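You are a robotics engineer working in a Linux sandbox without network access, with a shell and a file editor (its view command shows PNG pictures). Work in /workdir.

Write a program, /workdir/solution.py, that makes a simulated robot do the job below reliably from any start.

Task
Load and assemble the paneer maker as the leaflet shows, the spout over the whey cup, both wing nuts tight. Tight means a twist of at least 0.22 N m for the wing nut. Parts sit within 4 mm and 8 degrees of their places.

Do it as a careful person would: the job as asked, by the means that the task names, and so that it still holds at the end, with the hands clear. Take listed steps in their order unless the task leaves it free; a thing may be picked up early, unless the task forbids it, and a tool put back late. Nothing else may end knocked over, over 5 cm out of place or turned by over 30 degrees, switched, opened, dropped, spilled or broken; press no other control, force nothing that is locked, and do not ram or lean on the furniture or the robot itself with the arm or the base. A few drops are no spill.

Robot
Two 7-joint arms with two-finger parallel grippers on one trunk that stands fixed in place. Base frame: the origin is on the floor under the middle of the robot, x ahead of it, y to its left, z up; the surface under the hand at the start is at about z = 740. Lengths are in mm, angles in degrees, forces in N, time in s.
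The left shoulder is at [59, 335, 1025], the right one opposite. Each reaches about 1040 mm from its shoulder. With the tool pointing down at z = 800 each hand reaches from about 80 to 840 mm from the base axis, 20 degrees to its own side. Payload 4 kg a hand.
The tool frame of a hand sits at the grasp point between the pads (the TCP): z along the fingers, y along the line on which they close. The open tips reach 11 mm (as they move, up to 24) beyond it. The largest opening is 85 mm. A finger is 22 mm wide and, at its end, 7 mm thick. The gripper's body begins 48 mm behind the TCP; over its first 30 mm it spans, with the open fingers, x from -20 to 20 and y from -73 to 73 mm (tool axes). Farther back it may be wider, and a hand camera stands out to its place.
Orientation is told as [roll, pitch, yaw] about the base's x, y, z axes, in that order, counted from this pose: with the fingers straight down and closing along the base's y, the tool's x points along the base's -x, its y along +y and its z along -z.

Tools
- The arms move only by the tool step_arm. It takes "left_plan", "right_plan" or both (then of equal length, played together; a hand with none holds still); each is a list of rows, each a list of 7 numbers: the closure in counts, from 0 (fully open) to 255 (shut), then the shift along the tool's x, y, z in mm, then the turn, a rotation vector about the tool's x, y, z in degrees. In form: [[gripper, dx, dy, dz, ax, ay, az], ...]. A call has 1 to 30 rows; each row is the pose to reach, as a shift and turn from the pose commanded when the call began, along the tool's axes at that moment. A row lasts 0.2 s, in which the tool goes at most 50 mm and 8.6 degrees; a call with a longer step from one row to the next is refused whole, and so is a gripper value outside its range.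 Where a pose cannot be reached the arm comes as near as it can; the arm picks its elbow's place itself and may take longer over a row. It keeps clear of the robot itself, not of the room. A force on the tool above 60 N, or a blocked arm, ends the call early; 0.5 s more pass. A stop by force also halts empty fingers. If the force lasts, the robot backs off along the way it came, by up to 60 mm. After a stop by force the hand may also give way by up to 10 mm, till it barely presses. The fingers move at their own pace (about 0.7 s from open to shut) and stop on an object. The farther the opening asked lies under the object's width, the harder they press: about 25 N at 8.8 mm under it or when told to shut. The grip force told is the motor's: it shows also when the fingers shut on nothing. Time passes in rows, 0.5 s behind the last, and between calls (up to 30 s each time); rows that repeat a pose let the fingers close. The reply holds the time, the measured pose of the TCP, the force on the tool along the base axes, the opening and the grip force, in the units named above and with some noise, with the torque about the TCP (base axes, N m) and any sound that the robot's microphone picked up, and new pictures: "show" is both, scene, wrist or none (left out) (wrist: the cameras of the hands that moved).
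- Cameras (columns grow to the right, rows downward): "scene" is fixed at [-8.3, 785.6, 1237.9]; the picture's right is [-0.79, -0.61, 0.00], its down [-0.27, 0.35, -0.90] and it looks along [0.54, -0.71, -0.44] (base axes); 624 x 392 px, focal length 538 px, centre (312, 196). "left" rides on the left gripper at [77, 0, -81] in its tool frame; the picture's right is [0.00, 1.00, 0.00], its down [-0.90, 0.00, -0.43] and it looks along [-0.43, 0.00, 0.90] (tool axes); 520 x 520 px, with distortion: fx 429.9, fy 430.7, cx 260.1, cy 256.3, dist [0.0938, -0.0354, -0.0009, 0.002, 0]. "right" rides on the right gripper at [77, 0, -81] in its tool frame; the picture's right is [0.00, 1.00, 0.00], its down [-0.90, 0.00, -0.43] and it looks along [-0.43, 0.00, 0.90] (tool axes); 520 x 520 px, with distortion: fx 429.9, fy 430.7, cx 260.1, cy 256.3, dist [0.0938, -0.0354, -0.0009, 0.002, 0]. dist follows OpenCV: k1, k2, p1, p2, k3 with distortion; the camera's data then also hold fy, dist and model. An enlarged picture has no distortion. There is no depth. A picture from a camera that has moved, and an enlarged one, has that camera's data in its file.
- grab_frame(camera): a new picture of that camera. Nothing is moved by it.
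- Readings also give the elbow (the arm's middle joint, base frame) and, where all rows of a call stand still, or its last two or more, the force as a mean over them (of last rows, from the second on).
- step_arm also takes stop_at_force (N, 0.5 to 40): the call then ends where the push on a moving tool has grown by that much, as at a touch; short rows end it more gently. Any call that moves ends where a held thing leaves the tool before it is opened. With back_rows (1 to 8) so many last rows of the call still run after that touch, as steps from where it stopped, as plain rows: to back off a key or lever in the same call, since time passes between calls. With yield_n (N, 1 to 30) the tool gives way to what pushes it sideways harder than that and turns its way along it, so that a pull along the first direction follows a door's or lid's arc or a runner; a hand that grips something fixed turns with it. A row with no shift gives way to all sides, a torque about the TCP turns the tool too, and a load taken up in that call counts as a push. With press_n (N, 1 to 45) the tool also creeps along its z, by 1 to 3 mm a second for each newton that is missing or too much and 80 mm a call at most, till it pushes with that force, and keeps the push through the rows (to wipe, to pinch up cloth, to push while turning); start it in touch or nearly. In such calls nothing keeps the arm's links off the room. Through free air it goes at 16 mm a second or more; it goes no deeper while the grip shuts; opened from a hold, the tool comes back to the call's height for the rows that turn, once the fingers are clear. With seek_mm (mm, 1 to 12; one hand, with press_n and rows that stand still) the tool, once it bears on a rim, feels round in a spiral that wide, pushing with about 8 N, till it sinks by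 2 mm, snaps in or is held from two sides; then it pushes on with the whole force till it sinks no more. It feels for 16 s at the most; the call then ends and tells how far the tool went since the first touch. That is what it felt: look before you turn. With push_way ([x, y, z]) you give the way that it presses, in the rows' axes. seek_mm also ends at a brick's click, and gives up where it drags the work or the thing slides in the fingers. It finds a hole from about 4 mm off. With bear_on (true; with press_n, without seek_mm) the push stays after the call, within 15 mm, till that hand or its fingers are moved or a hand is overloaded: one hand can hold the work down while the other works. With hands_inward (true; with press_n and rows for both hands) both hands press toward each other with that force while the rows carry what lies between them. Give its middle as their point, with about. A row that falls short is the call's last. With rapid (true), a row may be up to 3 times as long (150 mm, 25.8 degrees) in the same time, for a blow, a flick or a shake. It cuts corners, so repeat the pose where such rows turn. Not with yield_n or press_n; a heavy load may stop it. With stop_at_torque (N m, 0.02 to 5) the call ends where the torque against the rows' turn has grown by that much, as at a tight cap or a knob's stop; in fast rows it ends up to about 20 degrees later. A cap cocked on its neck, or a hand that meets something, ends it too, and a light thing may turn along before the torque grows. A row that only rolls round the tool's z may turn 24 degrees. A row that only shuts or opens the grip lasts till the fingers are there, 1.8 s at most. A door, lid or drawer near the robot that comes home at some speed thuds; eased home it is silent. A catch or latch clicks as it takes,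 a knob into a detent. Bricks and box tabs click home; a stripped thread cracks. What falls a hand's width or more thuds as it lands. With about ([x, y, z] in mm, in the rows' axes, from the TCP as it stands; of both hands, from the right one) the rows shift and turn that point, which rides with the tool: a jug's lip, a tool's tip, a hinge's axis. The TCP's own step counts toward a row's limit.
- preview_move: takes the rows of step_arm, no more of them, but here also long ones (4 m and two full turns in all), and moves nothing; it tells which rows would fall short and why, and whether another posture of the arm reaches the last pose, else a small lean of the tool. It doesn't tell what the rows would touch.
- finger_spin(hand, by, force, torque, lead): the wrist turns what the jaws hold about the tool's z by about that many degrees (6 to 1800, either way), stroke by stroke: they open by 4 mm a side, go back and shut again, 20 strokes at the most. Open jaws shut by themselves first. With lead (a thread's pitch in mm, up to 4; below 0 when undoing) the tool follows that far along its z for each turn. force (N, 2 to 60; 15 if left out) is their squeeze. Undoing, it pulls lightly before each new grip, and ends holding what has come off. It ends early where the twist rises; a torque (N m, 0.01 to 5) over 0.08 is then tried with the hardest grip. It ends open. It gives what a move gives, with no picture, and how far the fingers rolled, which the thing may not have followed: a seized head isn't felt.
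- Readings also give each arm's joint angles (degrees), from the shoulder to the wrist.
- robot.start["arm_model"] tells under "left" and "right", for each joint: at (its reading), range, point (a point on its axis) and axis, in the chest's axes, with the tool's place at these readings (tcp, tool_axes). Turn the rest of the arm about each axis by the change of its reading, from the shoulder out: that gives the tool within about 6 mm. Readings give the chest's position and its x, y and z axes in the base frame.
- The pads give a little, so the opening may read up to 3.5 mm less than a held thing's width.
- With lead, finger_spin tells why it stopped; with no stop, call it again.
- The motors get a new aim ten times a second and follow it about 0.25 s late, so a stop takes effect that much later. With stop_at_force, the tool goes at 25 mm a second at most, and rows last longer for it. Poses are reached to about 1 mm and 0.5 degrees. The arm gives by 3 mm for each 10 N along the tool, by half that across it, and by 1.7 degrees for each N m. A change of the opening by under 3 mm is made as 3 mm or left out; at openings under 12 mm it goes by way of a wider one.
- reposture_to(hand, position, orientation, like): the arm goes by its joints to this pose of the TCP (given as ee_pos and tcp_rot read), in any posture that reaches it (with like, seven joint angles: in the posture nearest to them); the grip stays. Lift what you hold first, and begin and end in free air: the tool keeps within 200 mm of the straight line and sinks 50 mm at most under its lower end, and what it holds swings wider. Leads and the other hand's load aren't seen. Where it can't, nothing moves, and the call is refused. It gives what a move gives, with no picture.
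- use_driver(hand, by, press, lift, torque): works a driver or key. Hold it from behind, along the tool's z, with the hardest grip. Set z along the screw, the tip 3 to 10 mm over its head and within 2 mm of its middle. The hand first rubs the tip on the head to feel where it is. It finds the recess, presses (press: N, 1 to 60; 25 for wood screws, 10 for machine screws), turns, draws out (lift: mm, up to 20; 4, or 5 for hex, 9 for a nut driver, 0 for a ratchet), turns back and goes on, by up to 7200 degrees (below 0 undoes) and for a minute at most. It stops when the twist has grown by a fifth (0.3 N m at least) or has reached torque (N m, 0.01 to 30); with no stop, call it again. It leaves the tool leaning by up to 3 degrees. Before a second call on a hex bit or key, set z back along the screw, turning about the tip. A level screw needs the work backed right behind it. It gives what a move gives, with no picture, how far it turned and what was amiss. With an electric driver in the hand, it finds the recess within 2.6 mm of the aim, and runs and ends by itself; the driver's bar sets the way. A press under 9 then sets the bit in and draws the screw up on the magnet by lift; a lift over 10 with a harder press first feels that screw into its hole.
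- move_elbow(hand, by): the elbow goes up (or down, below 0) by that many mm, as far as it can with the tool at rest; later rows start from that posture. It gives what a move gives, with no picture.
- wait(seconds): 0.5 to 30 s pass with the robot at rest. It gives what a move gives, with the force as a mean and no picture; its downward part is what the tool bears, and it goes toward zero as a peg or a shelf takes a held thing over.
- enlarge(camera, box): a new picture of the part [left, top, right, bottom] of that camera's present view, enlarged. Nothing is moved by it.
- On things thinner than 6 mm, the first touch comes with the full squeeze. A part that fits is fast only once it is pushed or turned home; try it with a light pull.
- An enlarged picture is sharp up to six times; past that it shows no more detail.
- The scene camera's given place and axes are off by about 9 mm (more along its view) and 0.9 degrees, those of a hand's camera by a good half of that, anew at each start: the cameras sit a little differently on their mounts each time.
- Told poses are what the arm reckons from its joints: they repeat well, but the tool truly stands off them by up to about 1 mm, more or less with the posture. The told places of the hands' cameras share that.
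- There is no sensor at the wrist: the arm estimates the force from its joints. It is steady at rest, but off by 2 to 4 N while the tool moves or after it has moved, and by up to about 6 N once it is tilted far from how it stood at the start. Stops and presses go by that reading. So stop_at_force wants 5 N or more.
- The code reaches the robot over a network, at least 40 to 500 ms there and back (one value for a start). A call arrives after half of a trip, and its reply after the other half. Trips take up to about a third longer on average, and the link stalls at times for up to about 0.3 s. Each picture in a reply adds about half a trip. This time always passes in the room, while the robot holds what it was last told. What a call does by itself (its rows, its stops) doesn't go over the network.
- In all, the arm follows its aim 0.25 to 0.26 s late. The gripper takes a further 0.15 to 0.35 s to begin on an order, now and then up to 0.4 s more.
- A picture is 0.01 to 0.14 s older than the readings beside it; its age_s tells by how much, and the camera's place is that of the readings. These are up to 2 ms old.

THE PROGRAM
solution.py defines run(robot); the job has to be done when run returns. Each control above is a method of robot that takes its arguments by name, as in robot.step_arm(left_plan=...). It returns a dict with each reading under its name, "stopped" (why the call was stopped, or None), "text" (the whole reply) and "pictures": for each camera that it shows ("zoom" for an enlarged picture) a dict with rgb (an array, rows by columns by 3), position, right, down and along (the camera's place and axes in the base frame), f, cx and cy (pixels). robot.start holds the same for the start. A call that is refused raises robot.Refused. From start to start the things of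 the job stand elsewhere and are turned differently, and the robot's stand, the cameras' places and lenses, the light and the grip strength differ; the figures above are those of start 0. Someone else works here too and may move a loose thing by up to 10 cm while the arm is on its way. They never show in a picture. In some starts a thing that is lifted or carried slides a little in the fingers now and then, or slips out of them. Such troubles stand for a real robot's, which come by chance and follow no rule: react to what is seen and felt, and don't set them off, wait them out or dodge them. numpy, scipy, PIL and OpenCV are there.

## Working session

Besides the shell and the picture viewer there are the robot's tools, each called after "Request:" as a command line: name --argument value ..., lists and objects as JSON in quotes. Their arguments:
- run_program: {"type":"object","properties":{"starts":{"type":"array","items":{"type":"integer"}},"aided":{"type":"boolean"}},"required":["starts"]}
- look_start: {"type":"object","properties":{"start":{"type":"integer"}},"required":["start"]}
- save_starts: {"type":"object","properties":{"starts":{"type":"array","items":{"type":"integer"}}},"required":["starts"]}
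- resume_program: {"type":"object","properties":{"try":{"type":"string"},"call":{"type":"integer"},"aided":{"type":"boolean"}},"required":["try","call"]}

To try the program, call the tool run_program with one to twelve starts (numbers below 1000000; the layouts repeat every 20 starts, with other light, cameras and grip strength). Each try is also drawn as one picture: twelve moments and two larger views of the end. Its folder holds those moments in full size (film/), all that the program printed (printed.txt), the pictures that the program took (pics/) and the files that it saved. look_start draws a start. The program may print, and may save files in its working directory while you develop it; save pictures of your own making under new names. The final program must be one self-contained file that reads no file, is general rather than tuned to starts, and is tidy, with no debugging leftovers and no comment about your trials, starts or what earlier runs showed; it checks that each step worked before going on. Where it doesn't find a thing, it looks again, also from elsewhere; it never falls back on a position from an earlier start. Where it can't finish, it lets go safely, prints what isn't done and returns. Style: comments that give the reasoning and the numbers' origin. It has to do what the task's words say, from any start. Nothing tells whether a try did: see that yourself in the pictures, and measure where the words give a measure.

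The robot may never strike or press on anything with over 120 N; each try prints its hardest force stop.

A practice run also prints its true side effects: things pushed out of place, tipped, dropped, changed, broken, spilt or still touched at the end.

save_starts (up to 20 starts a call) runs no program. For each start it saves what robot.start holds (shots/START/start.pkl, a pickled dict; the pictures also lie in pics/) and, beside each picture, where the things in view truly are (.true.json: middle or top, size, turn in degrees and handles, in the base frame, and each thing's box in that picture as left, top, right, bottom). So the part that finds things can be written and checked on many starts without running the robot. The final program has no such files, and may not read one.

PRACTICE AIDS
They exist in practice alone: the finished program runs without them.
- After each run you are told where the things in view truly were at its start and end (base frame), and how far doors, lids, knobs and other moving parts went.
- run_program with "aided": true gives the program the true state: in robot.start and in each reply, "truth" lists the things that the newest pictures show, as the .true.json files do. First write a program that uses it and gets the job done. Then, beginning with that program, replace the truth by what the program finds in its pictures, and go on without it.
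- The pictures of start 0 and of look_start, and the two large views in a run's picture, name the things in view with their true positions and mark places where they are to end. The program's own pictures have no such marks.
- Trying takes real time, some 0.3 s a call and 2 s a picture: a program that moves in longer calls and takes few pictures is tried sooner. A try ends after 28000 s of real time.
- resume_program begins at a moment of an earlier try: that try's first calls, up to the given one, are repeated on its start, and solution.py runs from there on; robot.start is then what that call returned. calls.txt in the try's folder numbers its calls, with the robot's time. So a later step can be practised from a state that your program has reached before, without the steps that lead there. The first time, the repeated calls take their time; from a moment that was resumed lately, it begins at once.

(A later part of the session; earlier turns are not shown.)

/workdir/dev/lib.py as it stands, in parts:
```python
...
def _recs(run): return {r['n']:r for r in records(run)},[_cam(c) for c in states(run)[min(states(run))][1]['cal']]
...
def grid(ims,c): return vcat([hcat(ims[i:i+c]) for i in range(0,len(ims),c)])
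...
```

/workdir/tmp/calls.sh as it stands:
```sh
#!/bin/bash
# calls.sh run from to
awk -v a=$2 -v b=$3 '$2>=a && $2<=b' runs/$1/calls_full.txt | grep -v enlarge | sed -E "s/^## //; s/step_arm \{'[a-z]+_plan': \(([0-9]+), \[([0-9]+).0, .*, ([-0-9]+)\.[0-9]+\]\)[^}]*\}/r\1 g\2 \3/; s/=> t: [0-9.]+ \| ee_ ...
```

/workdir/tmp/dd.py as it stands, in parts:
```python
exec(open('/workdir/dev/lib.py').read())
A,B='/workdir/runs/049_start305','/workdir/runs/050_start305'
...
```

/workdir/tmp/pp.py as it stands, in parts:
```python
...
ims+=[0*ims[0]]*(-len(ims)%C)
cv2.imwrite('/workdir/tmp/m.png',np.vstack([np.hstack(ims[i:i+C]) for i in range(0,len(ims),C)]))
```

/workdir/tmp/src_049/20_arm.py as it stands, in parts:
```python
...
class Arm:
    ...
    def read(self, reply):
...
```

```bash
cd /workdir && cat src/50_plan.py; cat dev/lib.py | head -120
```

```text
# ---------------------------------------------------------------- how to take hold

class Grip:
    """How a kind of part is held. width: across the jaws. top: the height of the gripped faces' upper end.
    bites: how far the tips reach down these faces, the best first. spots: where on the part, with a cost.
    asides: where along the pads. press: by how much less than the width the jaws are asked to shut;
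    from 9 mm on they use their full force."""

    def __init__(self, width, top, bites, spots=((0, np.eye(4)),), most_lean=150, asides=(0, 7, -7), press=11, soft=False):
        self.width, self.top, self.bites, self.spots = width, top, bites, spots
        self.most_lean, self.asides, self.soft, self.ask = most_lean, asides, soft, max(0, width - press)

    def styles(self):
        """(cost, tool pose in the part's frame), cheapest first. The hand may lean about the line on which
        the jaws close; a thin part is then taken near the pads' lower corner."""
        styles = []
        for (cost, spot), (rank, bite), lean, aside in itertools.product(
                self.spots, enumerate(self.bites), LEANS[np.abs(LEANS) <= self.most_lean], self.asides):
            beyond = max(bite / 2, 4 * (abs(lean) > 50))      # from the side, the tips must pass the part's middle
            pose = (spot @ shift(0, 0, self.top - bite / 2) @ turn(lean * EY) @ FINGERS_DOWN
                    @ shift(aside, 0, beyond - tip_reach(self.width)))
            styles.append((cost + 0.8 * rank + abs(aside) / 12 + min((lean / 25) ** 2, abs(lean) / 21), pose))
        return sorted(styles, key=lambda style: style[0])


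LEANS = np.r_[-150:-30:15, -30:30:10, 30:151:15]
GRIPS = {
    CUP: Grip(41, 24.5, (14, 10)),
    # The dish is wider than the jaws open, so they pinch its wall, away from the spout.
    DISH: Grip(3.6, 15.5, (10, 7.5), [(0, turn(a * EZ) @ shift(0, 43.8, 0) @ flip)
                                      for a in range(-150, 151, 15) for flip in EITHER_WAY], most_lean=20),
    DISC: Grip(53.6, 8, (6.5, 5, 3.5)),
    # Curd gives about 0.6 N for each millimetre and is spoilt from 7 N, so 5 mm hold it and do it no harm.
    CAKE: Grip(51.6, 15.5, (11.5, 10, 8), press=5, soft=True),
    HOOP: Grip(62, 62, (20, 12)),
    FOLLOWER: Grip(50, 36, (12, 8)),
    BAR: Grip(32, 14, (12, 9.5, 7), [(abs(x) / 25, shift(x, 0, 0)) for x in (0, 20, -20, 40, -40)], most_lean=60),
    SEAT: Grip(26, 8, (6.5, 5, 3.5)),
    SPRING: Grip(18, 30, (16, 12)),
    WASHER: Grip(23, 5, (3.8, 2.8)),
    NUT: Grip(39.6, 19.7, (13.5, 11, 8.5), [(0, turn(90 * EZ))])}      # by the ends of its wings
# Grips that only serve to lay a part elsewhere, the surest first. A lying nut tips onto one wing, which leaves a
# finger no room, so it is taken by its ends: best so deep that a pad sits squarely between the wings, else
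# by its hub's rim. A bar that stands on its edge is taken by its broad faces.
NUT_ENDS = [(0, shift(0, 0, 8.5) @ turn(90 * EX) @ flip) for flip in EITHER_WAY]
SIDE_GRIPS = {NUT: [Grip(17, HUB_RADIUS, (13, 12), NUT_ENDS, most_lean=20, asides=(0,), press=4),
                    Grip(16.5, HUB_RADIUS, (12, 9, 5), NUT_ENDS, most_lean=60, press=8)],
              BAR: [Grip(14, 16, (20,), [(0, shift(0, 0, 7) @ turn(90 * EX))], most_lean=30)]}
# Ways to come at a part: a cost, how far each finger stands off, and how askew the jaws are. They right the part.
APPROACHES = (0, 6.0, [0]), (1.5, 3.0, [0]), (3, 4.0, [6, -6])
ROUGH_APPROACHES = *APPROACHES, (5, 5.0, [14, -14]), (7, 6.0, [24, -24])

BACK_OFF = 42.0       # the hand waits and looks so far short of a grasp
LOOK_HEIGHT = 22.0    # from so far above its entry, a held part no longer hides the post under it
RELEASE = 1.5         # each finger opens so far to let go


def crowding(worker, pose, part, width, sweep):
    """A cost for how near the hand comes to other things while it holds a part; infinite where it touches."""
    bench = worker.bench
    slack = 2.0 * (part is worker.held)      # the plan's margins are there to be used once the part is in hand
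    tips = Thing(fingers(width, sweep), pose)
    under = tips.gap(bench.firm)
    if under + slack < 0.4:
        return np.inf
    beside = tips.gap([other for other in bench.loose if other is not part])
    above = min(thing.gap(bench.things(part)) for thing in (Thing(hand_body(width + 2 * sweep), pose), worker.forearm(pose)))
    if beside < 1 or above + slack < 4:
        return np.inf
    return 2 * (ramp(under, 0.4, -1.6) + ramp(beside, 10, 1) + ramp(above, 14, 2))


def easiest(worker, poses, passes, more_cost, limit):
    """(cost, pose) for the cheapest of these tool poses, if under the limit. The hand has to reach the
    poses that it passes on its way to each, too."""
    strain = np.max([worker.strain(some) for some in (poses, *passes)], 0)
    best = np.inf, None
    for index in np.argsort(strain):
        if strain[index] + 0.1 >= min(best[0], limit):
            break
        cost = strain[index] + more_cost(poses[index])
        if cost < min(best[0], limit):
            best = cost, poses[index]
    return best


def plan_release(worker, part, grip, style, place, limit=np.inf):
    """(cost, tool pose) for setting a part down at a place when it is held in this style."""
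    goal = worker.bench.goal(place)
    poses = goal @ place.spins @ style

    def more_cost(pose):      # the flatter the camera looks, the less it tells about where the place is
        slant = angle_between((pose @ MOUNT - goal)[:3, 3], EZ)
        return 3 * ramp(slant, 45, 90) * place.on_base + crowding(worker, pose, part, grip.width, RELEASE)

    return easiest(worker, poses, [shift(0, 0, place.entry + LOOK_HEIGHT) @ poses], more_cost, limit)


def right_way_up(part):
    """The part, told with its z upward if both of its ends are alike."""
    if part.shape.either_end_up and part.pose[2, 2] < 0:
        part.pose = part.pose @ turned_about(part.shape.middle, 180 * EX)
    return part


Plan = collections.namedtuple("Plan", "cost worker place grip style grasp sweep release")


def plan_transfer(worker, part, grip, place):
    """The cheapest way for a hand to take a part to a place in one grip; None if there is none.
    With no place, any way to get hold of the part will do."""
    kind = part.shape
    # Heights from different pictures disagree by a millimetre, so plan with the part right on its support.
    sink = np.clip(part.gap(worker.bench.firm), -3, 3)
    twins = shift(0, 0, -sink) @ part.pose @ kind.twins
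    if kind.either_end_up and tilt_of(part.pose) > 60:
        twins = np.vstack([twins, twins @ turned_about(kind.middle, 180 * EX)])
    pinch = (tip_reach(grip.width) - 3) * EZ
    best, limit = None, np.inf
    for cost, style in grip.styles:
        for penalty, sweep, skews in APPROACHES if place else ROUGH_APPROACHES:
            poses = np.vstack([twins @ style @ turned_about(pinch, skew * EX) for skew in skews])
            poses = poses[poses[:, 2, 2] < -0.45]
            if cost + penalty >= limit or not len(poses):
                continue
            taking, grasp = easiest(
                worker, poses, [poses @ shift(0, 0, -BACK_OFF), shift(0, 0, BACK_OFF) @ poses],
                lambda pose: penalty + worker.reluctance(pose) + crowding(worker, pose, part, grip.width, sweep),
                limit - cost)
            if grasp is None:
                continue
            spare = limit - cost - taking
            putting, release = plan_release(worker, part, grip, style, place, spare) if place else (0, grasp)
            if release is not None:
                best = Plan(cost + taking + putting, worker, place, grip, style, shift(0, 0, sink) @ grasp, sweep, release)
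                limit = best.cost - 0.3      # only a clearly better way is worth more search
            break
    return best


def way_out(bench, part, place):
    """A level way along which a part can slide to its place, or else into the open; None if there is none."""
    others = bench.things(part)

    def gap_at(way):
        return Thing(part.shape, shift(way + 3 * EZ) @ part.pose).gap(others)      # lifted off what it lies on

    def free(way):
        return (bench.on_table(part.middle + way - 18 * EX)
                and min(map(gap_at, spaced(0 * way, way, 4))) > min(gap_at(0 * way), 0) - 1)

    def hemmed_in(way):      # the share of the room that the hand needs which is taken, and a little for the way
        return (np.min([other.distance(funnel + way) for other in others], 0) < 1).mean() + length(way) / 1000

    home = (bench.goal(place) - part.pose)[:3, 3]
    if abs(home[2]) < 2.5 and length(home) < 25 and free(home):
        return home * [1, 1, 0]
    funnel = np.vstack([(part.shape.radius + out) * level(range(0, 360, 10)) + (*part.middle[:2], part.skin[:, 2].min() + up)
                        for out, up in ((2, 5), (12, 5), (22, 30), (50, 70), (50, 125))])
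    ways = sorted(np.vstack([far * level(range(0, 360, 15)) for far in (10, 20, 35, 50)]), key=hemmed_in)
    way = next(filter(free, ways), None)
    return way if way is not None and hemmed_in(way) < hemmed_in(0 * way) else None


def plan_drag(worker, part, way):
    """The cheapest way for a hand to press on a part's top and slide it so far; None if there is none."""
    top = min(part.skin, key=lambda point: length((point - part.middle)[:2]) - 4 * point[2])
    leans = leaning((0, 1), (15, 8), (30, 12), (45, 12))
    poses = shift(top) @ np.array([lean @ spin for lean in leans for spin in ALL_ROUND[::3]])
    poses = poses @ FINGERS_DOWN @ shift(0, 0, -tip_reach(0))
    cost, start = easiest(worker, poses, [shift(way) @ poses, shift(0, 0, 25) @ poses],
                          lambda pose: worker.reluctance(pose) + max(crowding(worker, shift(step) @ pose, part, 0, 0.0)
                                                                     for step in spaced(0 * way, way, 12)), np.inf)
    return None if start is None else Plan(cost, worker, None, None, None, start, 0.0, shift(way) @ start)


def as_it_lies(part, most_tilt):
    """The pose of a part that keeps its tilt up to a limit, rests over the origin and has its top toward the robot."""
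    pose = turn((180 - heading(part.pose[:, 2])) * EZ) @ shift(-part.middle) @ part.pose
    pose = turn(max(0, tilt_of(pose) - most_tilt) * EY) @ pose
    return shift(0, 0, -carry(pose, part.shape.skin)[:, 2].min()) @ pose
import glob,pickle,os,re,sys,json,time
exec(''.join(open(f).read() for f in sorted(glob.glob('/workdir/src/*.py'))))
np.set_printoptions(suppress=True,precision=2,linewidth=170)
def records(run):
    out=[]
    with open(run+'/views.pkl','rb') as f:
        while True:
            try: out.append(pickle.load(f))
            except EOFError: break
    files=[f for f in sorted(glob.glob(run+'/pics/*.png'),key=lambda f:int(os.path.basename(f).split('_')[0])) if not os.path.basename(f).startswith('000')]
    if len(files)!=len(out): print('count',len(files),len(out))
    for r,f in zip(out,files): r['file']=f
    return out
def states(run): return {i:(n,s) for i,n,s in map(eval,open(run+'/states.txt'))}
def run_of(i): return glob.glob(f'/workdir/runs/00[678]_start{i}')[0]
@functools.cache
def _recs(run): return {r['n']:r for r in records(run)},[_cam(c) for c in states(run)[min(states(run))][1]['cal']]
def view(run,n):
    R,cal=_recs(run);r=R[n];c=cal[r['cam']=='right']
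    a=_arm(run,r['cam']);a.joints=[q for m,s,q in _jl(run) if m<=n and s==r['cam']][-1]
    return View(dict(r['pic'],rgb=cv2.imread(r['file'])[:,:,::-1]),c,r['w'],shift_and_turn(a.zero_errors@a.joint_motions()))
@functools.cache
def _arm(run,side): return job_at(run,min(states(run))).workers[side=='right']
@functools.cache
def _jl(run):
    return [(int(l.split()[1]),'left' if 'left' in l.split('=>')[0] else 'right',np.array(eval(re.search(r'joint angles: (\[[^\]]*\])',l).group(1)))) for l in open(run+'/calls_full.txt') if 'ee_pos' in l]
exec(open('/workdir/dev/tr.py').read())
def _plan(j,p,pl,ws):
    P=next(filter(None,j.plans(p,pl,ws)),None)
    if not P: raise Setback('noway')
    return P
Job.plan=_plan
class Fake:
    start=pickle.load(open('/workdir/shots/0/start.pkl','rb'))
def job_at(run,i):
    j=Job(Fake);_restore(j,states(run)[i][1]);return j
def truth_of(i): return json.load(open(f'/workdir/shots/{i%20}/pics/000_scene.true.json'))['things']
def plane_pic(v,T,xr,yr,k,step=10):
    xs=np.arange(xr[0],xr[1],1/k);ys=np.arange(yr[1],yr[0],-1/k)
    P=np.dstack([*np.meshgrid(xs,ys),np.zeros((len(ys),len(xs)))]);uv=v.project(carry(T,P)).astype('f4')
    im=cv2.remap(v.rgb[:,:,::-1],uv[...,0],uv[...,1],cv2.INTER_CUBIC)
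    for x in range(int(np.ceil(xr[0]/step))*step,xr[1],step):
        for y in range(int(np.ceil(yr[0]/step))*step,yr[1],step):
            cv2.circle(im,(int((x-xr[0])*k),int((yr[1]-y)*k)),1,(255,255,0),-1)
        if x%(2*step)==0:cv2.putText(im,str(x),(int((x-xr[0])*k)-8,10),0,.35,(0,255,255))
    for y in range(int(np.ceil(yr[0]/step))*step,yr[1],step): cv2.putText(im,str(y),(0,int((yr[1]-y)*k)+3),0,.35,(0,255,255))
    return im
def hcat(ims):
    H=max(i.shape[0] for i in ims);return np.hstack([cv2.copyMakeBorder(i,0,H-i.shape[0],0,4,0) for i in ims])
def vcat(ims):
    W=max(i.shape[1] for i in ims);return np.vstack([cv2.copyMakeBorder(i,0,4,0,W-i.shape[1],0) for i in ims])
def grid(ims,c): return vcat([hcat(ims[i:i+c]) for i in range(0,len(ims),c)])
def events(run,what):
    return [(int(m.group(1)),m.group(2)) for m in re.finditer(r'^\[(\d+) t\d+ c\d+\] ('+what+r'.*)$',open(run+'/out.txt').read(),re.M)]
def views_before(run,n,k):
    R,_=_recs(run);return [view(run,m) for m in sorted(m for m in R if m<=n)[-k:]]
def pose_at(run,n):
    L=[l for l in open(run+'/calls_full.txt') if 'ee_pos' in l and int(l.split()[1])<=n][-1]
    g=lambda k:eval(re.search(k+r': (\[[^\]]*\]|[-\d.]+)',L).group(1))
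    P=shift(g('ee_pos'));P[:3,:3]=Rotation.from_euler('xyz',g('tcp_rot'),degrees=True).as_matrix()
    return P@FINGERS_DOWN,g('gripper_width'),np.array(g('joint angles'))
def vec(l,key): return np.array(re.search(re.escape(key)+r' \[([^\]]*)\]',l).group(1).split(),float)
def examined(run,n):
    l=[l for m,l in events(run,'examine') if m==n][0];K=[k for k in PARTS if k.name in l][0]
    m=np.array(re.search(r'\[([^\]]*)\]',l).group(1).split(),float);V=views_before(run,n,2)
    c=best_of(checked(Thing(K,shift(m)@r@shift(-K.middle)),V,[],3) for r in K.rests+K.spills[::3])
    return right_way_up(checked(checked(c,V,[],2.5),V,[],1.2))
def why_route(w,end):
    def parts(p):
        o=round(w.opening);T=w.bench.things()
        return min((round(t.gap([x]),1),n,getattr(x.shape,'name','wall' if x is w.wall else 'other')) for n,t in zip(('fing','body','arm','load'),(Thing(fingers(o),p),Thing(hand_body(o),p),w.forearm(p),*w.load(p))) for x in T)
    print('start',parts(w.aim),'end',parts(end),end[:3,3],w.posture(end)[0].round(),'lee %.0f'%w.leeway(end)[0])
    for h in(890,995,1100):
        c=[w.aim,w.raised(w.aim,h),w.raised(end,h),end]
        print(h,[min(map(parts,L)) if (L:=w.way(a,b,40)) else 'lee %.0f'%w.leeway(between(a,b,40)).min() for a,b in itertools.pairwise(c)])
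def replay(run,step,n):
    j=job_at(run,step);p=examined(run,n);b=j.bench
    b.loose=[t for t in b.loose if t not in sorted((t for t in b.loose if t.shape is p.shape),key=lambda t:length(t.middle-p.middle))[:1]]+[p];j.worker=j.nearest_worker(p.middle)
    return j,p
def plain_view(run,i,calrun,side,w=85):
    f=sorted(glob.glob(run+'/pics/*.png'),key=lambda f:int(os.path.basename(f).split('_')[0]))[i]
    d=json.load(open(f[:-3]+'json'));d=d.get('camera',d) if isinstance(d.get('camera'),dict) else d
    return View(dict(d,rgb=cv2.imread(f)[:,:,::-1]),_recs(calrun)[1][side=='right'],w,np.eye(4))
```

```bash
cd /workdir && cat tmp/show.sh; ls runs/050_start305 | head -20; tmp/show.sh 050_start305 14 15 | cut -c1-220 | head -70
```

```text
#!/bin/bash
# show.sh run fromstep tostep [pattern to drop]
sed -n "/===== $2 /,/===== $3 /p" runs/$1/out.txt | grep -Ev "\] (mark|base|pregrasp${4:+|$4})" | sed -E 's/ t[0-9]+ c[0-9]+//; s/ +/ /g; s/ q \[.*//' | cut -c1-130
calls.txt
calls_full.txt
d0062_survey.jpg
d0075_survey.jpg
d0079_base.jpg
d0083_examine.jpg
d0086_pregrasp.jpg
d0091_examine.jpg
d0103_survey.jpg
d0107_examine.jpg
d0110_pregrasp.jpg
d0115_goal.jpg
d0115_hold.jpg
d0126_base.jpg
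d0126_inspect.jpg
d0131_base.jpg
d0135_examine.jpg
d0138_pregrasp.jpg
d0144_goal.jpg
d0144_hold.jpg
[492] step ===== 14 thick washer
[504] survey [ 488. -120. 977.]
 thick washer s=0.50 [529.7 60.4 805.2] tilt 91 gap -4.6
[508] examine thick washer s=0.16 [534.3 74. 807.9] tilt 89 moved [ 4.61 13.6 2.72] gap -5.1
Trying again: the thick washer is not where it seemed to be.
[520] survey [530. 60. 805.]
 thick washer s=0.39 [690.2 135.1 749.2] tilt 61 gap -2.1
[529] examine thick washer s=0.00 [691.8 130. 743.4] tilt 70 moved [ 1.65 -5.08 -5.75] gap -8.2
Trying again: the thick washer is not where it seemed to be.
[541] survey [690. 135. 749.]
 thick washer s=0.56 [484. 4.3 770.2] tilt 36 gap -2.4
[546] examine thick washer s=0.28 [489.7 -9.1 767.9] tilt 69 moved [ 5.72 -13.45 -2.29] gap -3.6
Trying again: there is no way to take the thick washer.
[559] survey [ 518. -310. 751.]
 thick washer s=0.43 [ 624.7 -110.9 771.3] tilt 60 gap 1.4
[567] examine thick washer s=0.10 [ 622.5 -105. 767.2] tilt 89 moved [-2.18 5.92 -4.14] gap -2.9
Trying again: the thick washer is not where it seemed to be.
[579] survey [ 625. -111. 771.]
 thick washer s=0.22 [591.6 -29.1 804.4] tilt 87 gap -2.0
[583] examine thick washer s=0.14 [580.4 -46.9 804.1] tilt 87 moved [-11.2 -17.77 -0.3 ] gap -1.3
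Trying again: the thick washer is not where it seemed to be.
[595] survey [592. -29. 804.]
 thick washer s=0.29 [585.5 -97.3 899.8] tilt 66 gap -1.6
[599] examine thick washer s=0.20 [564.5 -94.6 901.7] tilt 74 moved [-20.98 2.71 1.88] gap -5.2
Trying again: the thick washer is not where it seemed to be.
[614] survey [518. 270. 745.]
 thick washer s=0.40 [437.1 85.4 769.7] tilt 68 gap -0.0
[622] examine thick washer s=0.15 [427.5 72.1 748.7] tilt 75 moved [ -9.66 -13.33 -20.96] gap -9.6
Trying again: the thick washer is not where it seemed to be.
[634] survey [437. 85. 770.]
 thick washer s=0.39 [574.1 -27.6 905.5] tilt 85 gap 2.4
[638] examine thick washer s=0.18 [591. -48.2 908.9] tilt 88 moved [ 16.85 -20.62 3.36] gap 9.7
Trying again: the thick washer is not where it seemed to be.
[651] survey [ 517. -459. 753.]
 thick washer s=0.18 [ 383.8 -370.6 755. ] tilt 28 gap -1.5
[666] survey [519. 418. 743.]
 thick washer s=0.18 [ 383.8 -370.6 755. ] tilt 28 gap -1.5
[679] survey [ 668. -309. 751.]
 thick washer s=0.29 [ 470.3 -138.8 754.5] tilt 51 gap 2.3
[687] examine thick washer s=0.13 [ 456.8 -128.4 754.8] tilt 89 moved [-13.52 10.39 0.29] gap -5.0
Trying again: the thick washer is not where it seemed to be.
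[700] survey [668. 268. 745.]
 thick washer s=0.42 [872.7 172. 757.1] tilt 100 gap 5.5
[709] examine thick washer s=0.23 [854. 189.6 769.9] tilt 57 moved [-18.69 17.61 12.85] gap 18.9
Trying again: the thick washer is not where it seemed to be.
[722] survey [873. 172. 757.]
 thick washer s=0.25 [843.5 173. 754.6] tilt 81 gap 3.0
[729] examine thick washer s=0.04 [869.4 167.7 750.7] tilt 57 moved [25.91 -5.29 -3.95] gap -0.3
Trying again: the thick washer is not where it seemed to be.
Trying again: no thick washer is to be seen.
[741] survey [844. 173. 755.]
 thick washer s=0.22 [853.5 188.2 756.9] tilt 41 gap 7.5
[754] survey [ 518. -309. 751.]
 thick washer s=0.24 [ 624.6 -111.2 771.1] tilt 61 gap 1.1
[762] examine thick washer s=0.13 [626.2 -95.6 771.7] tilt 64 moved [ 1.67 15.54 0.55] gap 0.4
Trying again: the thick washer is not where it seemed to be.
[774] survey [ 625. -111. 771.]
 thick washer s=0.38 [548.2 58.5 794.4] tilt 89 gap -4.1
[778] examine thick washer s=0.21 [541.3 36.2 805.9] tilt 75 moved [ -6.91 -22.35 11.53] gap -1.0
Trying again: the thick washer is not where it seemed to be.
[790] survey [548. 59. 794.]
 thick washer s=0.26 [721.4 -87. 759.4] tilt 54 gap -1.5
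[794] examine thick washer s=0.08 [ 734. -109.5 751.8] tilt 56 moved [ 12.53 -22.56 -7.63] gap -1.4
Trying again: the thick washer is not where it seemed to be.
[806] survey [721. -87. 759.]
 thick washer s=0.56 [542.7 40.7 771.1] tilt 81 gap -5.8
[810] examine thick washer s=0.13 [566.2 41. 772.7] tilt 86 moved [23.47 0.27 1.54] gap -4.4
Trying again: the thick washer is not where it seemed to be.
[822] survey [526. -13. 846.]
 thick washer s=0.35 [ 554.3 -102.4 906. ] tilt 69 gap -0.7
```

```bash
cd /workdir && ls runs/050_start305/film runs/050_start305/*.png; ls runs/050_start305 | grep -v '^d0' 
```

```text
runs/050_start305/film.png

runs/050_start305/film:
00_0s.png
01_46s.png
02_91s.png
03_190s.png
04_284s.png
05_399s.png
06_558s.png
07_766s.png
08_997s.png
09_1229s.png
10_1438s.png
11_1596s.png
calls.txt
calls_full.txt
film
film.png
out.txt
pics
printed.txt
solution.py
states.txt
views.pkl
```

View /workdir/runs/050_start305/film.png

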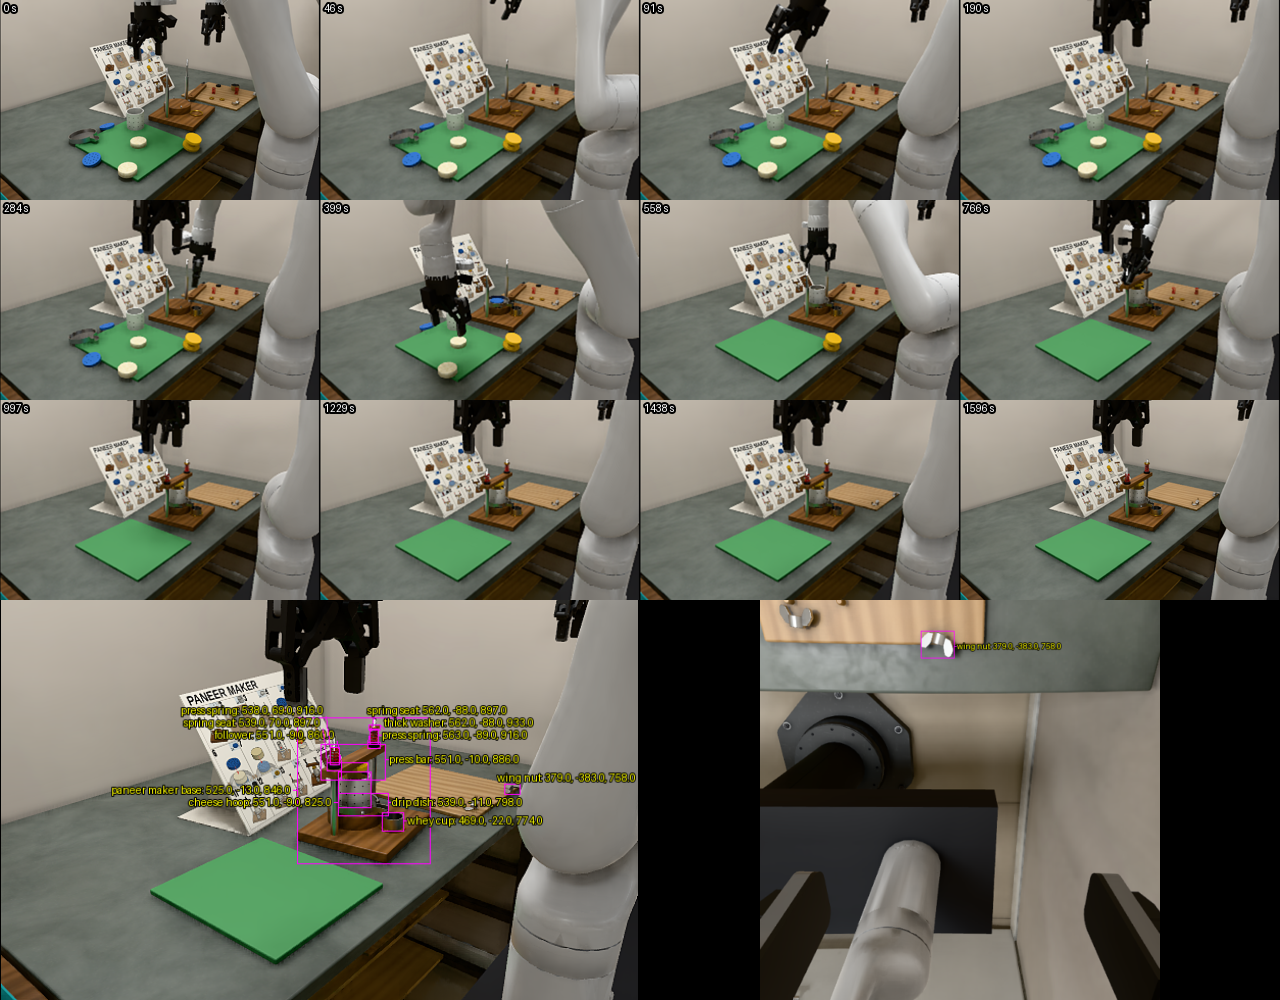

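```bash
cd /workdir && tmp/show.sh 050_start305 13 14 | cut -c1-220 | head -70
```

```text
[442] step ===== 13 thick washer
[446] examine thick washer s=0.70 [ 517.2 -226.1 752.1] tilt 0 moved [ 0.09 -0.23 0.69] gap -0.4
[446] plan right cost 0.0 direct H [-0. 0. 25.18] lean 0 tilts 0 0 sweep 6.0
[451] grip left 0.0 w 21.2 g 24.6 miss [0.22 0.37 0.19] F [ 0.3 -0.3 0.5]
Trying again: the thick washer is not in the fingers.
[467] survey [ 488. -120. 977.]
 thick washer s=0.66 [ 474.1 -241.9 751.5] tilt 4 gap -1.8
 thick washer s=0.22 [529.1 -59.9 905.7] tilt 46 gap 5.5
[471] examine thick washer s=0.81 [ 474. -242. 752.1] tilt 0 moved [-0.16 -0.08 0.59] gap -0.4
[471] plan right cost 0.4 direct H [-0. 0. 25.18] lean 0 tilts 0 0 sweep 6.0
[476] grip left 0.0 w 22.9 g 27.4 miss [-0.02 0.28 0.32] F [0.2 0.3 1.5]
[481] hold thick washer s=0.70 d [-0.15 0.03 0.01] r [-0. 0.69 -0. ]
[481] goal s= 0.71 d(tool) [0.49 0.07 0.46]
[483] lower (0, 0) left 0.0 of 22.0 miss [-0.21 -0.01 0.41] F [-0.8 0.7 0.5] 
[492] inspect thick washer s=0.76 off [0.16 0.59 0.63] tilt 0.0
[492] step ===== 14 thick washer
```

```bash
cd /workdir && export OMP_NUM_THREADS=1 OPENBLAS_NUM_THREADS=1 && cat > tmp/d1.py <<'E'
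exec(open('/workdir/dev/lib.py').read())
run='/workdir/runs/050_start305'
R,_=_recs(run)
ns=[n for n in sorted(R) if 452<n<730 and R[n]['pic']['f']<500]
print(ns)
ims=[]
for n in ns[:24]:
    im=cv2.resize(cv2.imread(R[n]['file']),(400,400));cv2.putText(im,str(n),(5,20),0,.7,(0,255,255),2);ims.append(im)
cv2.imwrite('/workdir/tmp/m.png',grid(ims[:12],4))
cv2.imwrite('/workdir/tmp/m2.png',grid(ims[12:24],4))
E
python3 tmp/d1.py; tmp/calls.sh 050_start305 449 456 | cut -c1-250
```

```text
[457, 463, 488, 491, 494, 500, 510, 516, 523, 525, 531, 537, 549, 555, 561, 563, 569, 575, 585, 591, 602, 610, 616, 618, 624, 630, 641, 647, 656, 662, 669, 675, 681, 683, 690, 696, 702, 704, 711, 718]
450 r14 g150 0  [517.6 -225.9 774.9] F [0.2 -0.5 0.7] T [0.08 -0.01 0.08] w 35.3 g 0.1 
451 r1 g219 0  [517.5 -225.7 775.4] F [0.3 -0.3 0.5] T [0.04 -0.05 -0.03] w 21.2 g 24.6 
452 r6 g219 0  [517.3 -226.5 816.9] F [0.6 2.0 -0.5] T [-0.3 0.0 -0.17] w 21.2 g 24.1 
453 r11 g219 -12  [488.4 -119.8 1000.2] F [-0.4 1.4 0.3] T [-0.18 -0.05 -0.17] w 12.1 g 0.2 heard thud stopped in row 11 (right ha
454 wait {'seconds' 0.5}  [488.4 -120.0 1000.1] F [-0.4 1.3 0.3] T [-0.16 -0.06 -0.17] w 12.1 g 0.1 heard thud thud
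455 r4 g219 -4  [574.4 -138.1 1074.2] F [0.5 1.3 0.5] T [-0.27 0.19 -0.01] w 12.1 g 0.1 
456 r1 g0 0  [574.2 -138.0 1074.3] F [0.4 1.3 0.5] T [-0.28 0.18 -0.01] w 85.1 g 0.1 
```

View /workdir/tmp/m.png

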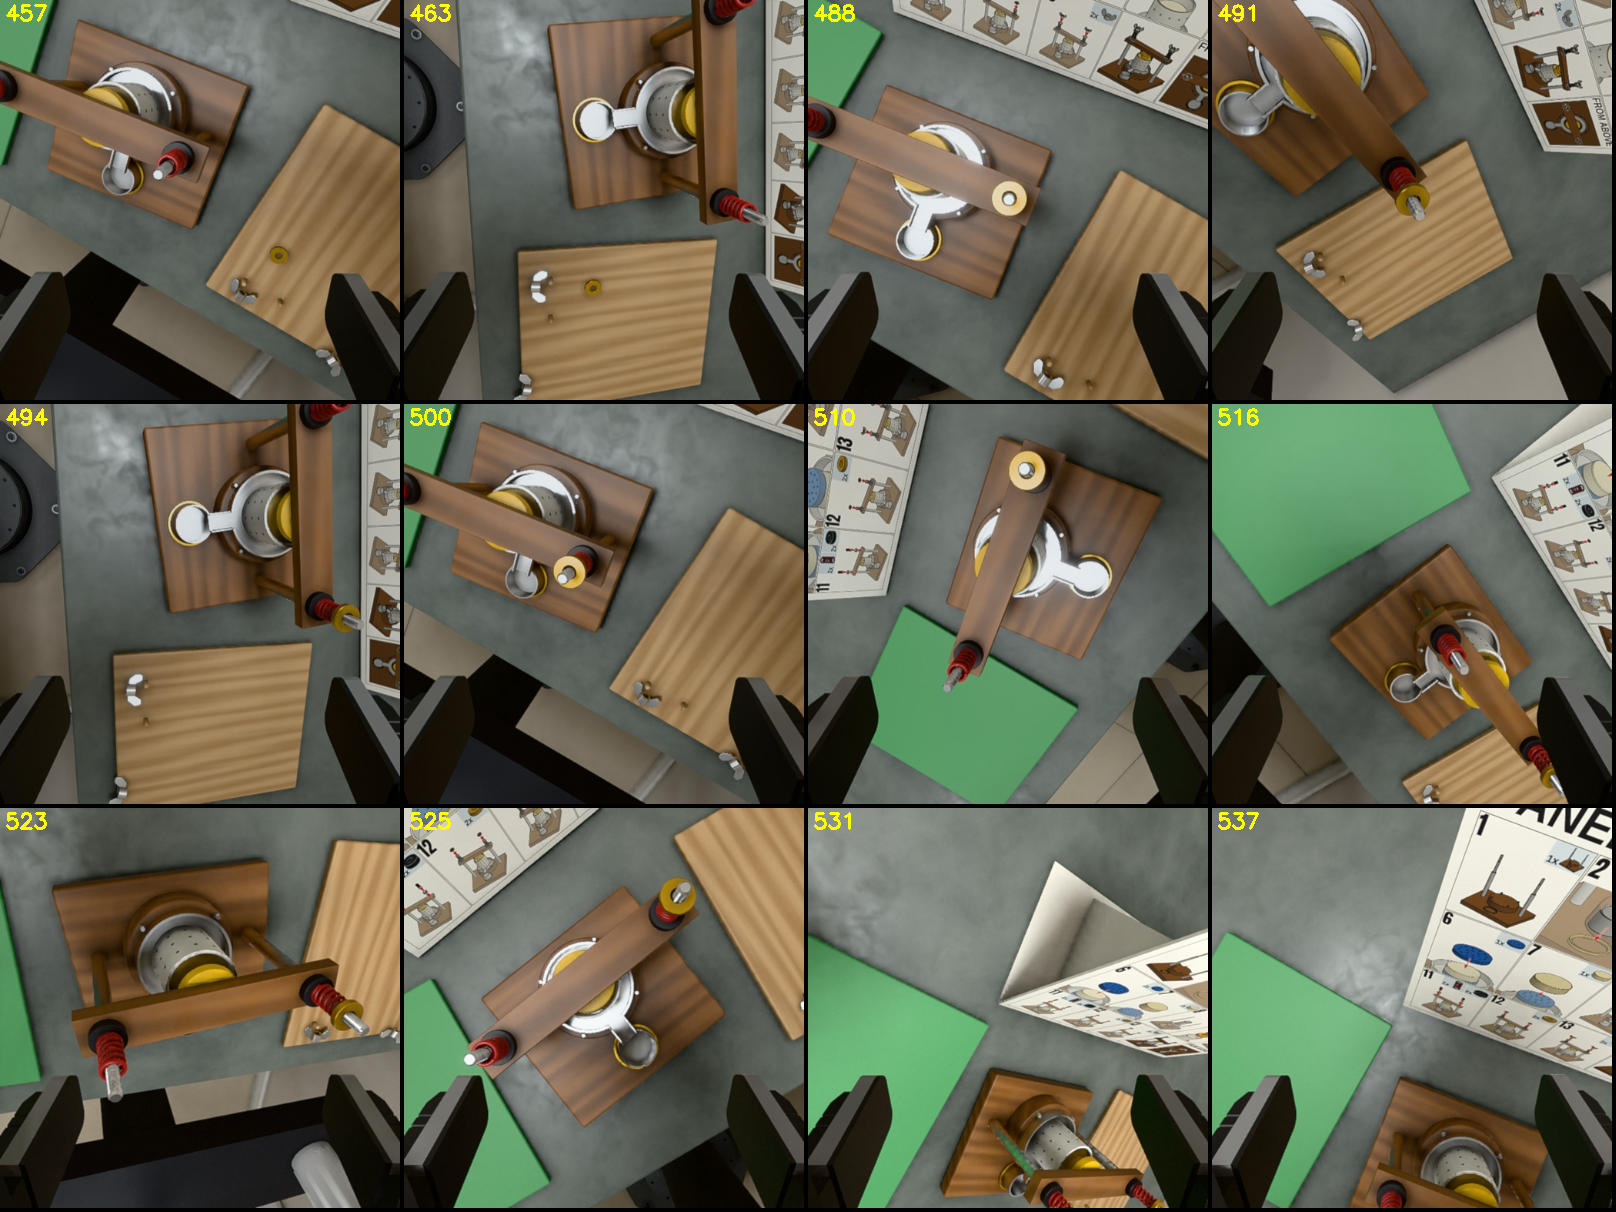

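```bash
cd /workdir && ls runs/049_start305 | head; sed -n 125,142p runs/049_start305/calls.txt | cut -c1-400; cat runs/049_start305/printed.txt | head -30; cat tmp/pp.py
```

```text
calls.txt
film
film.png
pics
printed.txt
solution.py
125 302.4 s step_arm
126 302.6 s enlarge
127 305.8 s step_arm
128 306.0 s enlarge
129 311.2 s step_arm
130 314.5 s step_arm
131 314.7 s enlarge
132 318.5 s step_arm
133 319.8 s step_arm
134 321.8 s step_arm
135 323.7 s step_arm
136 324.9 s wait
137 326.7 s step_arm
138 328.4 s step_arm
139 328.6 s enlarge
140 334.1 s step_arm
141 337.0 s step_arm
142 337.2 s enlarge
Trying again: the drip dish is no longer where it was.
Trying again: the drip dish is not where it seemed to be.
Trying again: the drip dish is not in the fingers.
Trying again: the drip dish is not in the fingers.
Trying again: the drip dish is not in the fingers.
Trying again: no drip dish is to be seen.
Trying again: the drip dish is not where it seemed to be.
Trying again: no drip dish is to be seen.
Trying again: no drip dish is to be seen.
Stopped, as the drip dish could not be fitted. Not done: fitting a drip dish, fitting a drain disc, fitting a cake of curd, fitting a drain disc, fitting a cake of curd, fitting a cheese hoop, fitting a follower, fitting a press bar, fitting a spring seat, fitting a spring seat, fitting a press spring, fitting a press spring, fitting a thick washer, fitting a thick washer, fitting a wing nut, fitting a wing nut, tightening a wing nut, tightening a wing nut.
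import sys,cv2,glob,os,numpy as np
H,C=int(sys.argv[1]),int(sys.argv[2]);ims=[]
for a in sys.argv[3:]:
    r,s=a.split(':',1);F=sorted(glob.glob('/workdir/runs/%s/pics/*.png'%r.replace('_','_start')),key=lambda f:int(os.path.basename(f).split('_')[0]))
    for f in eval('F['+s+']'):
        i=cv2.resize(cv2.imread(f),(H,H),interpolation=cv2.INTER_AREA);cv2.putText(i,str(F.index(f)),(2,14),0,.5,(0,255,255));ims.append(i)
ims+=[0*ims[0]]*(-len(ims)%C)
cv2.imwrite('/workdir/tmp/m.png',np.vstack([np.hstack(ims[i:i+C]) for i in range(0,len(ims),C)]))
```

```bash
cd /workdir && cat src/20_arm.py; cat dev/x8.py; cat dev/rec.py
```

```text
# ---------------------------------------------------------------- the arms

UPPER_ARM, FOREARM, WRIST_TO_TCP = 420.8, 314.3, 309.5    # from the told arm model
SHOULDER = np.array([60.0, 330.0, 1025.0])                # the left one
JOINT_AXES = np.array([-EZ, EY, EZ, EY, EZ, EY, EZ])
LINKS = [shift(0, 0, link) for link in (0, 0, UPPER_ARM, 0, FOREARM, 0, 0)]
FOREARM_SHAPE = Shape(Tube(46, -FOREARM, 0))
ELBOW_GIRTH = 75.0                                        # how far its housing stands out
# Balls round the wrist, the camera and the palm: their middles in the tool frame, and their radii.
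BULGES, GIRTHS = np.array([(0, 0, -WRIST_TO_TCP, 1), (45, 0, -125, 1), (0, 0, -73, 1)]), np.array([55, 78, 80])
# Joint ranges to plan in: inside the told ones, off the stretched elbow and wrist, and off the trunk.
JOINT_LOW = np.array([-150, -60, -90, 16, -125, 14, -160])
JOINT_HIGH = np.array([62, 110, 90, 140, 125, 110, 160])
FULL_OPENING = 85.2


def between(start, end, step, step_angle=7.5, extra_roll=0.0):
    """Poses on the straight way; the tool's z swings the short way while it rolls evenly."""
    lean = swing(start[:3, 2], end[:3, 2])
    rest = inverse(turn(lean) @ start) @ end
    roll = heading(rest[:2, 0]) + extra_roll
    way = end[:3, 3] - start[:3, 3]
    count = int(np.ceil(max(length(way) / step, np.hypot(length(lean), roll) / step_angle, 1)))
    poses = []
    for part in np.arange(1, count + 1) / count:
        pose = turn(lean * part) @ start @ turn(roll * part * EZ)
        pose[:3, 3] = start[:3, 3] + way * part
        poses.append(pose)
    return poses


def joint_frames(joints):
    """The left arm's frames from shoulder to wrist, and its joints' axes."""
    frames = np.array(list(itertools.accumulate((turn(angle * axis) @ link for angle, axis, link
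                                                 in zip(joints, JOINT_AXES, LINKS)), np.matmul, initial=shift(SHOULDER))))
    return frames, np.einsum("nij,nj->ni", frames[:-1, :3, :3], JOINT_AXES)


class Arm:
    """One arm with its gripper and camera."""

    def __init__(self, robot, side, wall):
        self.robot, self.side, self.wall = robot, side, wall
        self.sign = 1 if side == "left" else -1
        self.mirror = np.diag([1.0, self.sign, 1.0, 1.0])      # the right arm is the left one's mirror image
        self.shoulder = SHOULDER * [1, self.sign, 1]
        self.camera = Camera()
        self.zero_errors = np.zeros(7)      # of the joints' readings
        self.correction = np.eye(4)         # what these make of a told pose in the present posture
        self.closure, self.aim = 0.0, np.eye(4)
        self.read(robot.start)
        self.aim = self.pose

    def read(self, reply):
        self.stopped = reply.get("stopped")
        self.joints = np.array(reply[self.side + "_joint angles"], float)
        before, self.correction = self.correction, shift_and_turn(self.zero_errors @ self.joint_motions())
        self.aim = self.correction @ inverse(before) @ self.aim
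        pose = shift(reply[self.side + "_ee_pos"])
        pose[:3, :3] = Rotation.from_euler("xyz", reply[self.side + "_tcp_rot"], degrees=True).as_matrix()
        self.pose = self.correction @ pose @ FINGERS_DOWN
        self.opening = reply[self.side + "_gripper_width"]
        self.squeeze = reply[self.side + "_gripper_force"]
        self.force = np.array(reply[self.side + "_wrist_force"], float)
        self.torque = np.array(reply[self.side + "_ft_torque"], float)
        return reply

    def joint_motions(self):
        """How a degree of each joint moves the hand, as a shift and a turn about the base's origin."""
        frames, axes = joint_frames(self.joints)
        points, axes = carry(self.mirror, frames[:-1, :3, 3]), self.sign * carry(self.mirror, axes)
        return np.hstack([np.radians(np.cross(points, axes)), axes])

    def trim_aim(self):
        """Rows count from the commanded pose, which is not told. The tool comes to rest some 0.3 mm off it,
        anew each time, so the aim is reckoned along and only drawn gently toward the readings."""
        rest = inverse(self.aim) @ self.pose
        self.aim = self.aim @ shift(0.2 * rest[:3, 3]) @ turn(0.4 * turn_vector(rest))

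    def posture(self, poses):
        """Joint angles for these tool poses with the elbow straight up (third joint at zero)."""
        poses = self.mirror @ np.reshape(poses, (-1, 4, 4)) @ self.mirror
        wrist = poses[:, :3, 3] - WRIST_TO_TCP * poses[:, :3, 2] - SHOULDER
        around = np.arctan2(wrist[:, 1], wrist[:, 0])
        bend = ((wrist ** 2).sum(1) - UPPER_ARM ** 2 - FOREARM ** 2) / (2 * UPPER_ARM * FOREARM)
        elbow = np.arccos(np.clip(bend, -1, 1))
        lift = (np.arctan2(np.hypot(wrist[:, 0], wrist[:, 1]), wrist[:, 2])
                - np.arctan2(FOREARM * np.sin(elbow), UPPER_ARM + FOREARM * np.cos(elbow)))
        forearm = Rotation.from_euler("ZY", np.column_stack([around, lift + elbow])).as_matrix()
        hand = forearm.transpose(0, 2, 1) @ poses[:, :3, :3] * [-1, -1, 1]
        return np.degrees(np.column_stack([
            -around, lift, np.zeros(len(poses)), elbow, np.arctan2(hand[:, 1, 2], hand[:, 0, 2]),
            np.arccos(np.clip(hand[:, 2, 2], -1, 1)), np.arctan2(hand[:, 2, 1], -hand[:, 2, 0])]))

    def leeway(self, poses):
        """How many degrees the joints stay inside their ranges at these poses; 2 mm from the wall count as one."""
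        joints = self.posture(poses)
        bulges = (np.reshape(poses, (-1, 4, 4))[:, :3] @ BULGES.T).transpose(0, 2, 1)
        return np.minimum(np.minimum(joints - JOINT_LOW, JOINT_HIGH - joints).min(1),
                          (self.wall.distance(bulges) - GIRTHS).min(1) / 2)

    def elbows(self, poses):
        """Where the elbow will be at each pose. The robot gets there by the least change of its joints,
        which swings the elbow far aside when the hand rolls."""
        joints, places = self.joints.copy(), []
        for wanted in self.mirror @ np.array(poses) @ self.mirror @ shift(0, 0, -WRIST_TO_TCP) @ turn(180 * EZ):
            for _ in range(2):
                frames, axes = joint_frames(joints)
                rates = np.hstack([np.radians(np.cross(axes, (frames[-1] - frames[:-1])[:, :3, 3])), axes])
                miss = np.r_[(wanted - frames[-1])[:3, 3], turn_vector(wanted @ inverse(frames[-1]))]
                joints += rates @ np.linalg.solve(rates.T @ rates + 0.01 * np.eye(6), miss)
            places.append(frames[3, :3, 3])
        return carry(self.mirror, places)

    def free_rows(self, poses):
        """How many of the poses leave the elbow clear of the wall. If none does, the elbow is raised first."""
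        for _ in range(4):
            now, *gaps = self.wall.distance(self.elbows([self.aim, *poses]))
            count = np.argmin([gap > min(ELBOW_GIRTH, now - 1) for gap in gaps] + [False])
            if count:
                return count
            trace("elbow", dict(note=(now, self.joints)))
            with contextlib.suppress(self.robot.Refused):
                self.read(self.robot.move_elbow(hand=self.side, by=100))
        raise Setback("the elbow would touch the wall")

    def strain(self, poses):
        """A cost for each pose: an upright hand and joints far from their ends are best."""
        leeway = self.leeway(poses)
        tilt = np.degrees(np.arccos(np.clip(-poses[..., 2, 2], -1, 1)))
        cost = 2.5 * ramp(leeway, 20, 0) + (tilt / 40) ** 2 + (self.posture(poses)[:, 6] / 300) ** 2
        return np.where(leeway > 0, cost, np.inf)

    def forearm(self, pose):
        around, lift, _, elbow = self.posture(pose)[0, :4]
        return Thing(FOREARM_SHAPE, shift(carry(pose, -WRIST_TO_TCP * EZ))
                     @ turn(-self.sign * around * EZ) @ turn((lift + elbow) * EY))

    def way(self, start, end, step):
        """The straight way, rolling round the side that the last joint allows; None if there is none."""
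        for extra_roll in (0, -360, 360):
            poses = between(start, end, step, extra_roll=extra_roll)
            if self.leeway(poses).min() > -4 and np.abs(np.diff(self.posture([start] + poses), axis=0)).max() < 60:
                return poses
        return None

    def send(self, rows, **options):
        """One call of step_arm, with rows of shift and turn."""
        plan = np.column_stack([np.full(len(rows), self.closure), rows]).round(3).tolist()
        try:
            reply = self.read(self.robot.step_arm(**{self.side + "_plan": plan}, **options))
        except self.robot.Refused as why:
            raise Setback(f"the robot refused a move: {why}") from None
        self.aim = self.aim @ shift_and_turn(rows[-1])
        if not self.stopped and ("out of reach" in reply["text"] or length((self.aim - self.pose)[:3, 3]) > 5):
            self.stopped = "it fell short"
        if self.stopped:
            self.aim = self.pose
        self.trim_aim()

    def play(self, poses, **options):
        """Go through the poses. Returns False if the robot stopped on the way."""
        while poses:
            count = self.free_rows(poses[:23])     # 23 rows stay under a half turn
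            steps, poses = inverse(self.aim) @ np.array(poses[:count]), poses[count:]
            self.send(np.hstack([steps[:, :3, 3], turn_vector(steps)]), **options)
            if self.stopped:
                return False
        return True

    def move(self, pose, step, **options):
        return self.play(between(self.aim, pose, step), **options)

    def roll(self, angle, step, **options):
        """Turn about the tool's z alone. Returns the torque that is then felt against a clockwise turn."""
        angles = spaced(0, angle or 1e-3, step)[1:]
        while len(angles):
            count = self.free_rows([self.aim @ turn(angle * EZ) for angle in angles])
            self.send(np.outer(angles[:count], [0, 0, 0, 0, 0, 1]), **options)
            angles = [] if self.stopped else angles[count:] - angles[count - 1]
        return -self.torque @ self.pose[:3, 2]

    def set_opening(self, width):
        closure = float(np.clip(round(255 * (1 - width / FULL_OPENING)), 0, 255))
        if closure != self.closure:
            self.closure = closure
            self.send(np.zeros((1, 6)))

    def reposture(self, pose):
        """Go by the joints to the elbow-up posture at this pose. Returns False if the robot finds no way."""
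        angles = Rotation.from_matrix((pose @ FINGERS_DOWN)[:3, :3]).as_euler("xyz", degrees=True)
        try:
            self.read(self.robot.reposture_to(hand=self.side, position=pose[:3, 3].tolist(),
                                              orientation=angles.tolist(), like=self.posture(pose)[0].tolist()))
        except self.robot.Refused:
            return False
        self.aim = self.pose if self.stopped else self.correction @ pose
        return not self.stopped

    def picture(self, middle, half):
        """A square cut of the camera's view. Always an enlarged picture, as these have no distortion."""
        middle = np.clip(middle, half, FRAME - half)
        box = [int(round(v)) for v in (*(middle - half), *(middle + half))]
        picture = self.robot.enlarge(camera=self.side, box=box)["pictures"]["zoom"]
        view = View(picture, self.camera, self.opening, self.correction)
        self.pose = view.tool      # newer than the last move's reading
        self.trim_aim()
        return view

    def look(self, things=(), margin=0.0):
        """A picture of the whole view, or of some things with a margin (mm) round them."""
        if not things:
            return self.picture(np.zeros(2), FRAME // 2)
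        camera = self.pose @ self.camera.mount @ self.camera.error
        local = carry(inverse(camera), np.vstack([thing.skin for thing in things]))
        scale = FOCAL / np.maximum(local[:, 2:], 1.0)
        low, high = (FRAME / 2 + end(scale * (local[:, :2] + out), 0) for end, out in ((np.min, -margin), (np.max, margin)))
        return self.picture(np.round((low + high) / 2),
                            int(np.clip(max(high - low) / 2, FRAME / 12, FRAME / 2)))      # sharp up to six times

    def look_in_quarters(self):
        """The whole view as four overlapping pictures, for things of a fingernail's size."""
        return [self.picture(np.array(corner), int(0.29 * FRAME)) for corner in itertools.product((0, FRAME), repeat=2)]
def _x(robot):
    j=Job(robot);_restore(j,min(_SS,key=lambda x:abs(x[0]-robot.start["t"]))[1])
    for place in [p for p in PLACES if p not in j.bench.fitted][:_N]:
        if _AT is not None:
            j.bench.loose=[t for t in j.bench.loose if t.shape is not place.kind]+[Thing(place.kind,shift(_AT)@shift(-place.kind.middle),.6)]
        trace("step",dict(self=j,place=place));j.fit_part(place)
    j.clear_hands();print('done')
run=_wrap(_x)

# ======== DEV ONLY
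import pickle,time
class Rec:
    """wraps the robot: logs calls, keeps truth"""
    def __init__(s,robot,quiet=False):
        s._r=robot;s.start=robot.start;s.Refused=robot.Refused;s.truth=robot.start.get('truth');s.n=0;s.f=open('calls_full.txt','w');s.pics=[];s.w={k:robot.start.get(k+'_gripper_width',85) for k in('left','right')};s.tag='';s.t=0
    def __getattr__(s,name):
        fn=getattr(s._r,name)
        def call(**kw):
            s.n+=1
            brief={k:(v if not k.endswith('_plan') else (len(v),v[-1])) for k,v in kw.items()}
            try: r=fn(**kw)
            except s.Refused as e:
                print(s.n,'REFUSED',name,brief,e);print('##',s.n,name,brief,'REFUSED',e,file=s.f,flush=True);raise
            if r.get('truth'): s.truth=r['truth']
            s.t=r.get('t',s.t)
            for k in s.w: s.w[k]=r.get(k+'_gripper_width',s.w[k])
            side='left' if 'left' in str(kw.get('hand',''))+str(kw.get('camera',''))+' '.join(kw) else 'right'
            other='right' if side=='left' else 'left'
            print('##',s.n,name,brief,'=>',' | '.join(l.replace(side+'_','') for l in r['text'].split('\n') if not l.startswith((other,'chest',side+'_elbow',side+' joints allow'))),file=s.f,flush=True)
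            for c,P in (r.get('pictures') or {}).items():
                d={k:v for k,v in P.items() if k!='rgb'}
                with open('views.pkl','ab') as f: pickle.dump(dict(n=s.n,cam=kw.get('camera',c),zoom=c=='zoom',w=s.w.get(kw.get('camera',c),85),tag=s.tag,truth=r.get('truth'),pic={k:v for k,v in d.items() if k!='jpg'}),f)
            return r
        return call
    def things(s,name): return [t for t in s.truth if t['name']==name]
np.set_printoptions(suppress=True,precision=2,linewidth=170)
```

```bash
cd /workdir && cat > solution.py <<'E'
import numpy as np, cv2
def run(robot):
    def show(r,tag):
        print(tag,{k[5:]:r[k] for k in r if k.startswith('left_') and k[5:] in('ee_pos','tcp_rot','wrist_force','ft_torque','gripper_width','gripper_force')},r.get('stopped'))
    show(robot.start,'start')
    robot.grab_frame(camera='left')
    robot.enlarge(camera='scene',box=[100,190,240,330])
    for i in range(5):
        r=robot.step_arm(left_plan=[[255,0,0,-4*(i+1),0,0,0]],show='wrist');show(r,i)
        robot.enlarge(camera='scene',box=[100,190,240,330])
E
```

```text
(no output)
```

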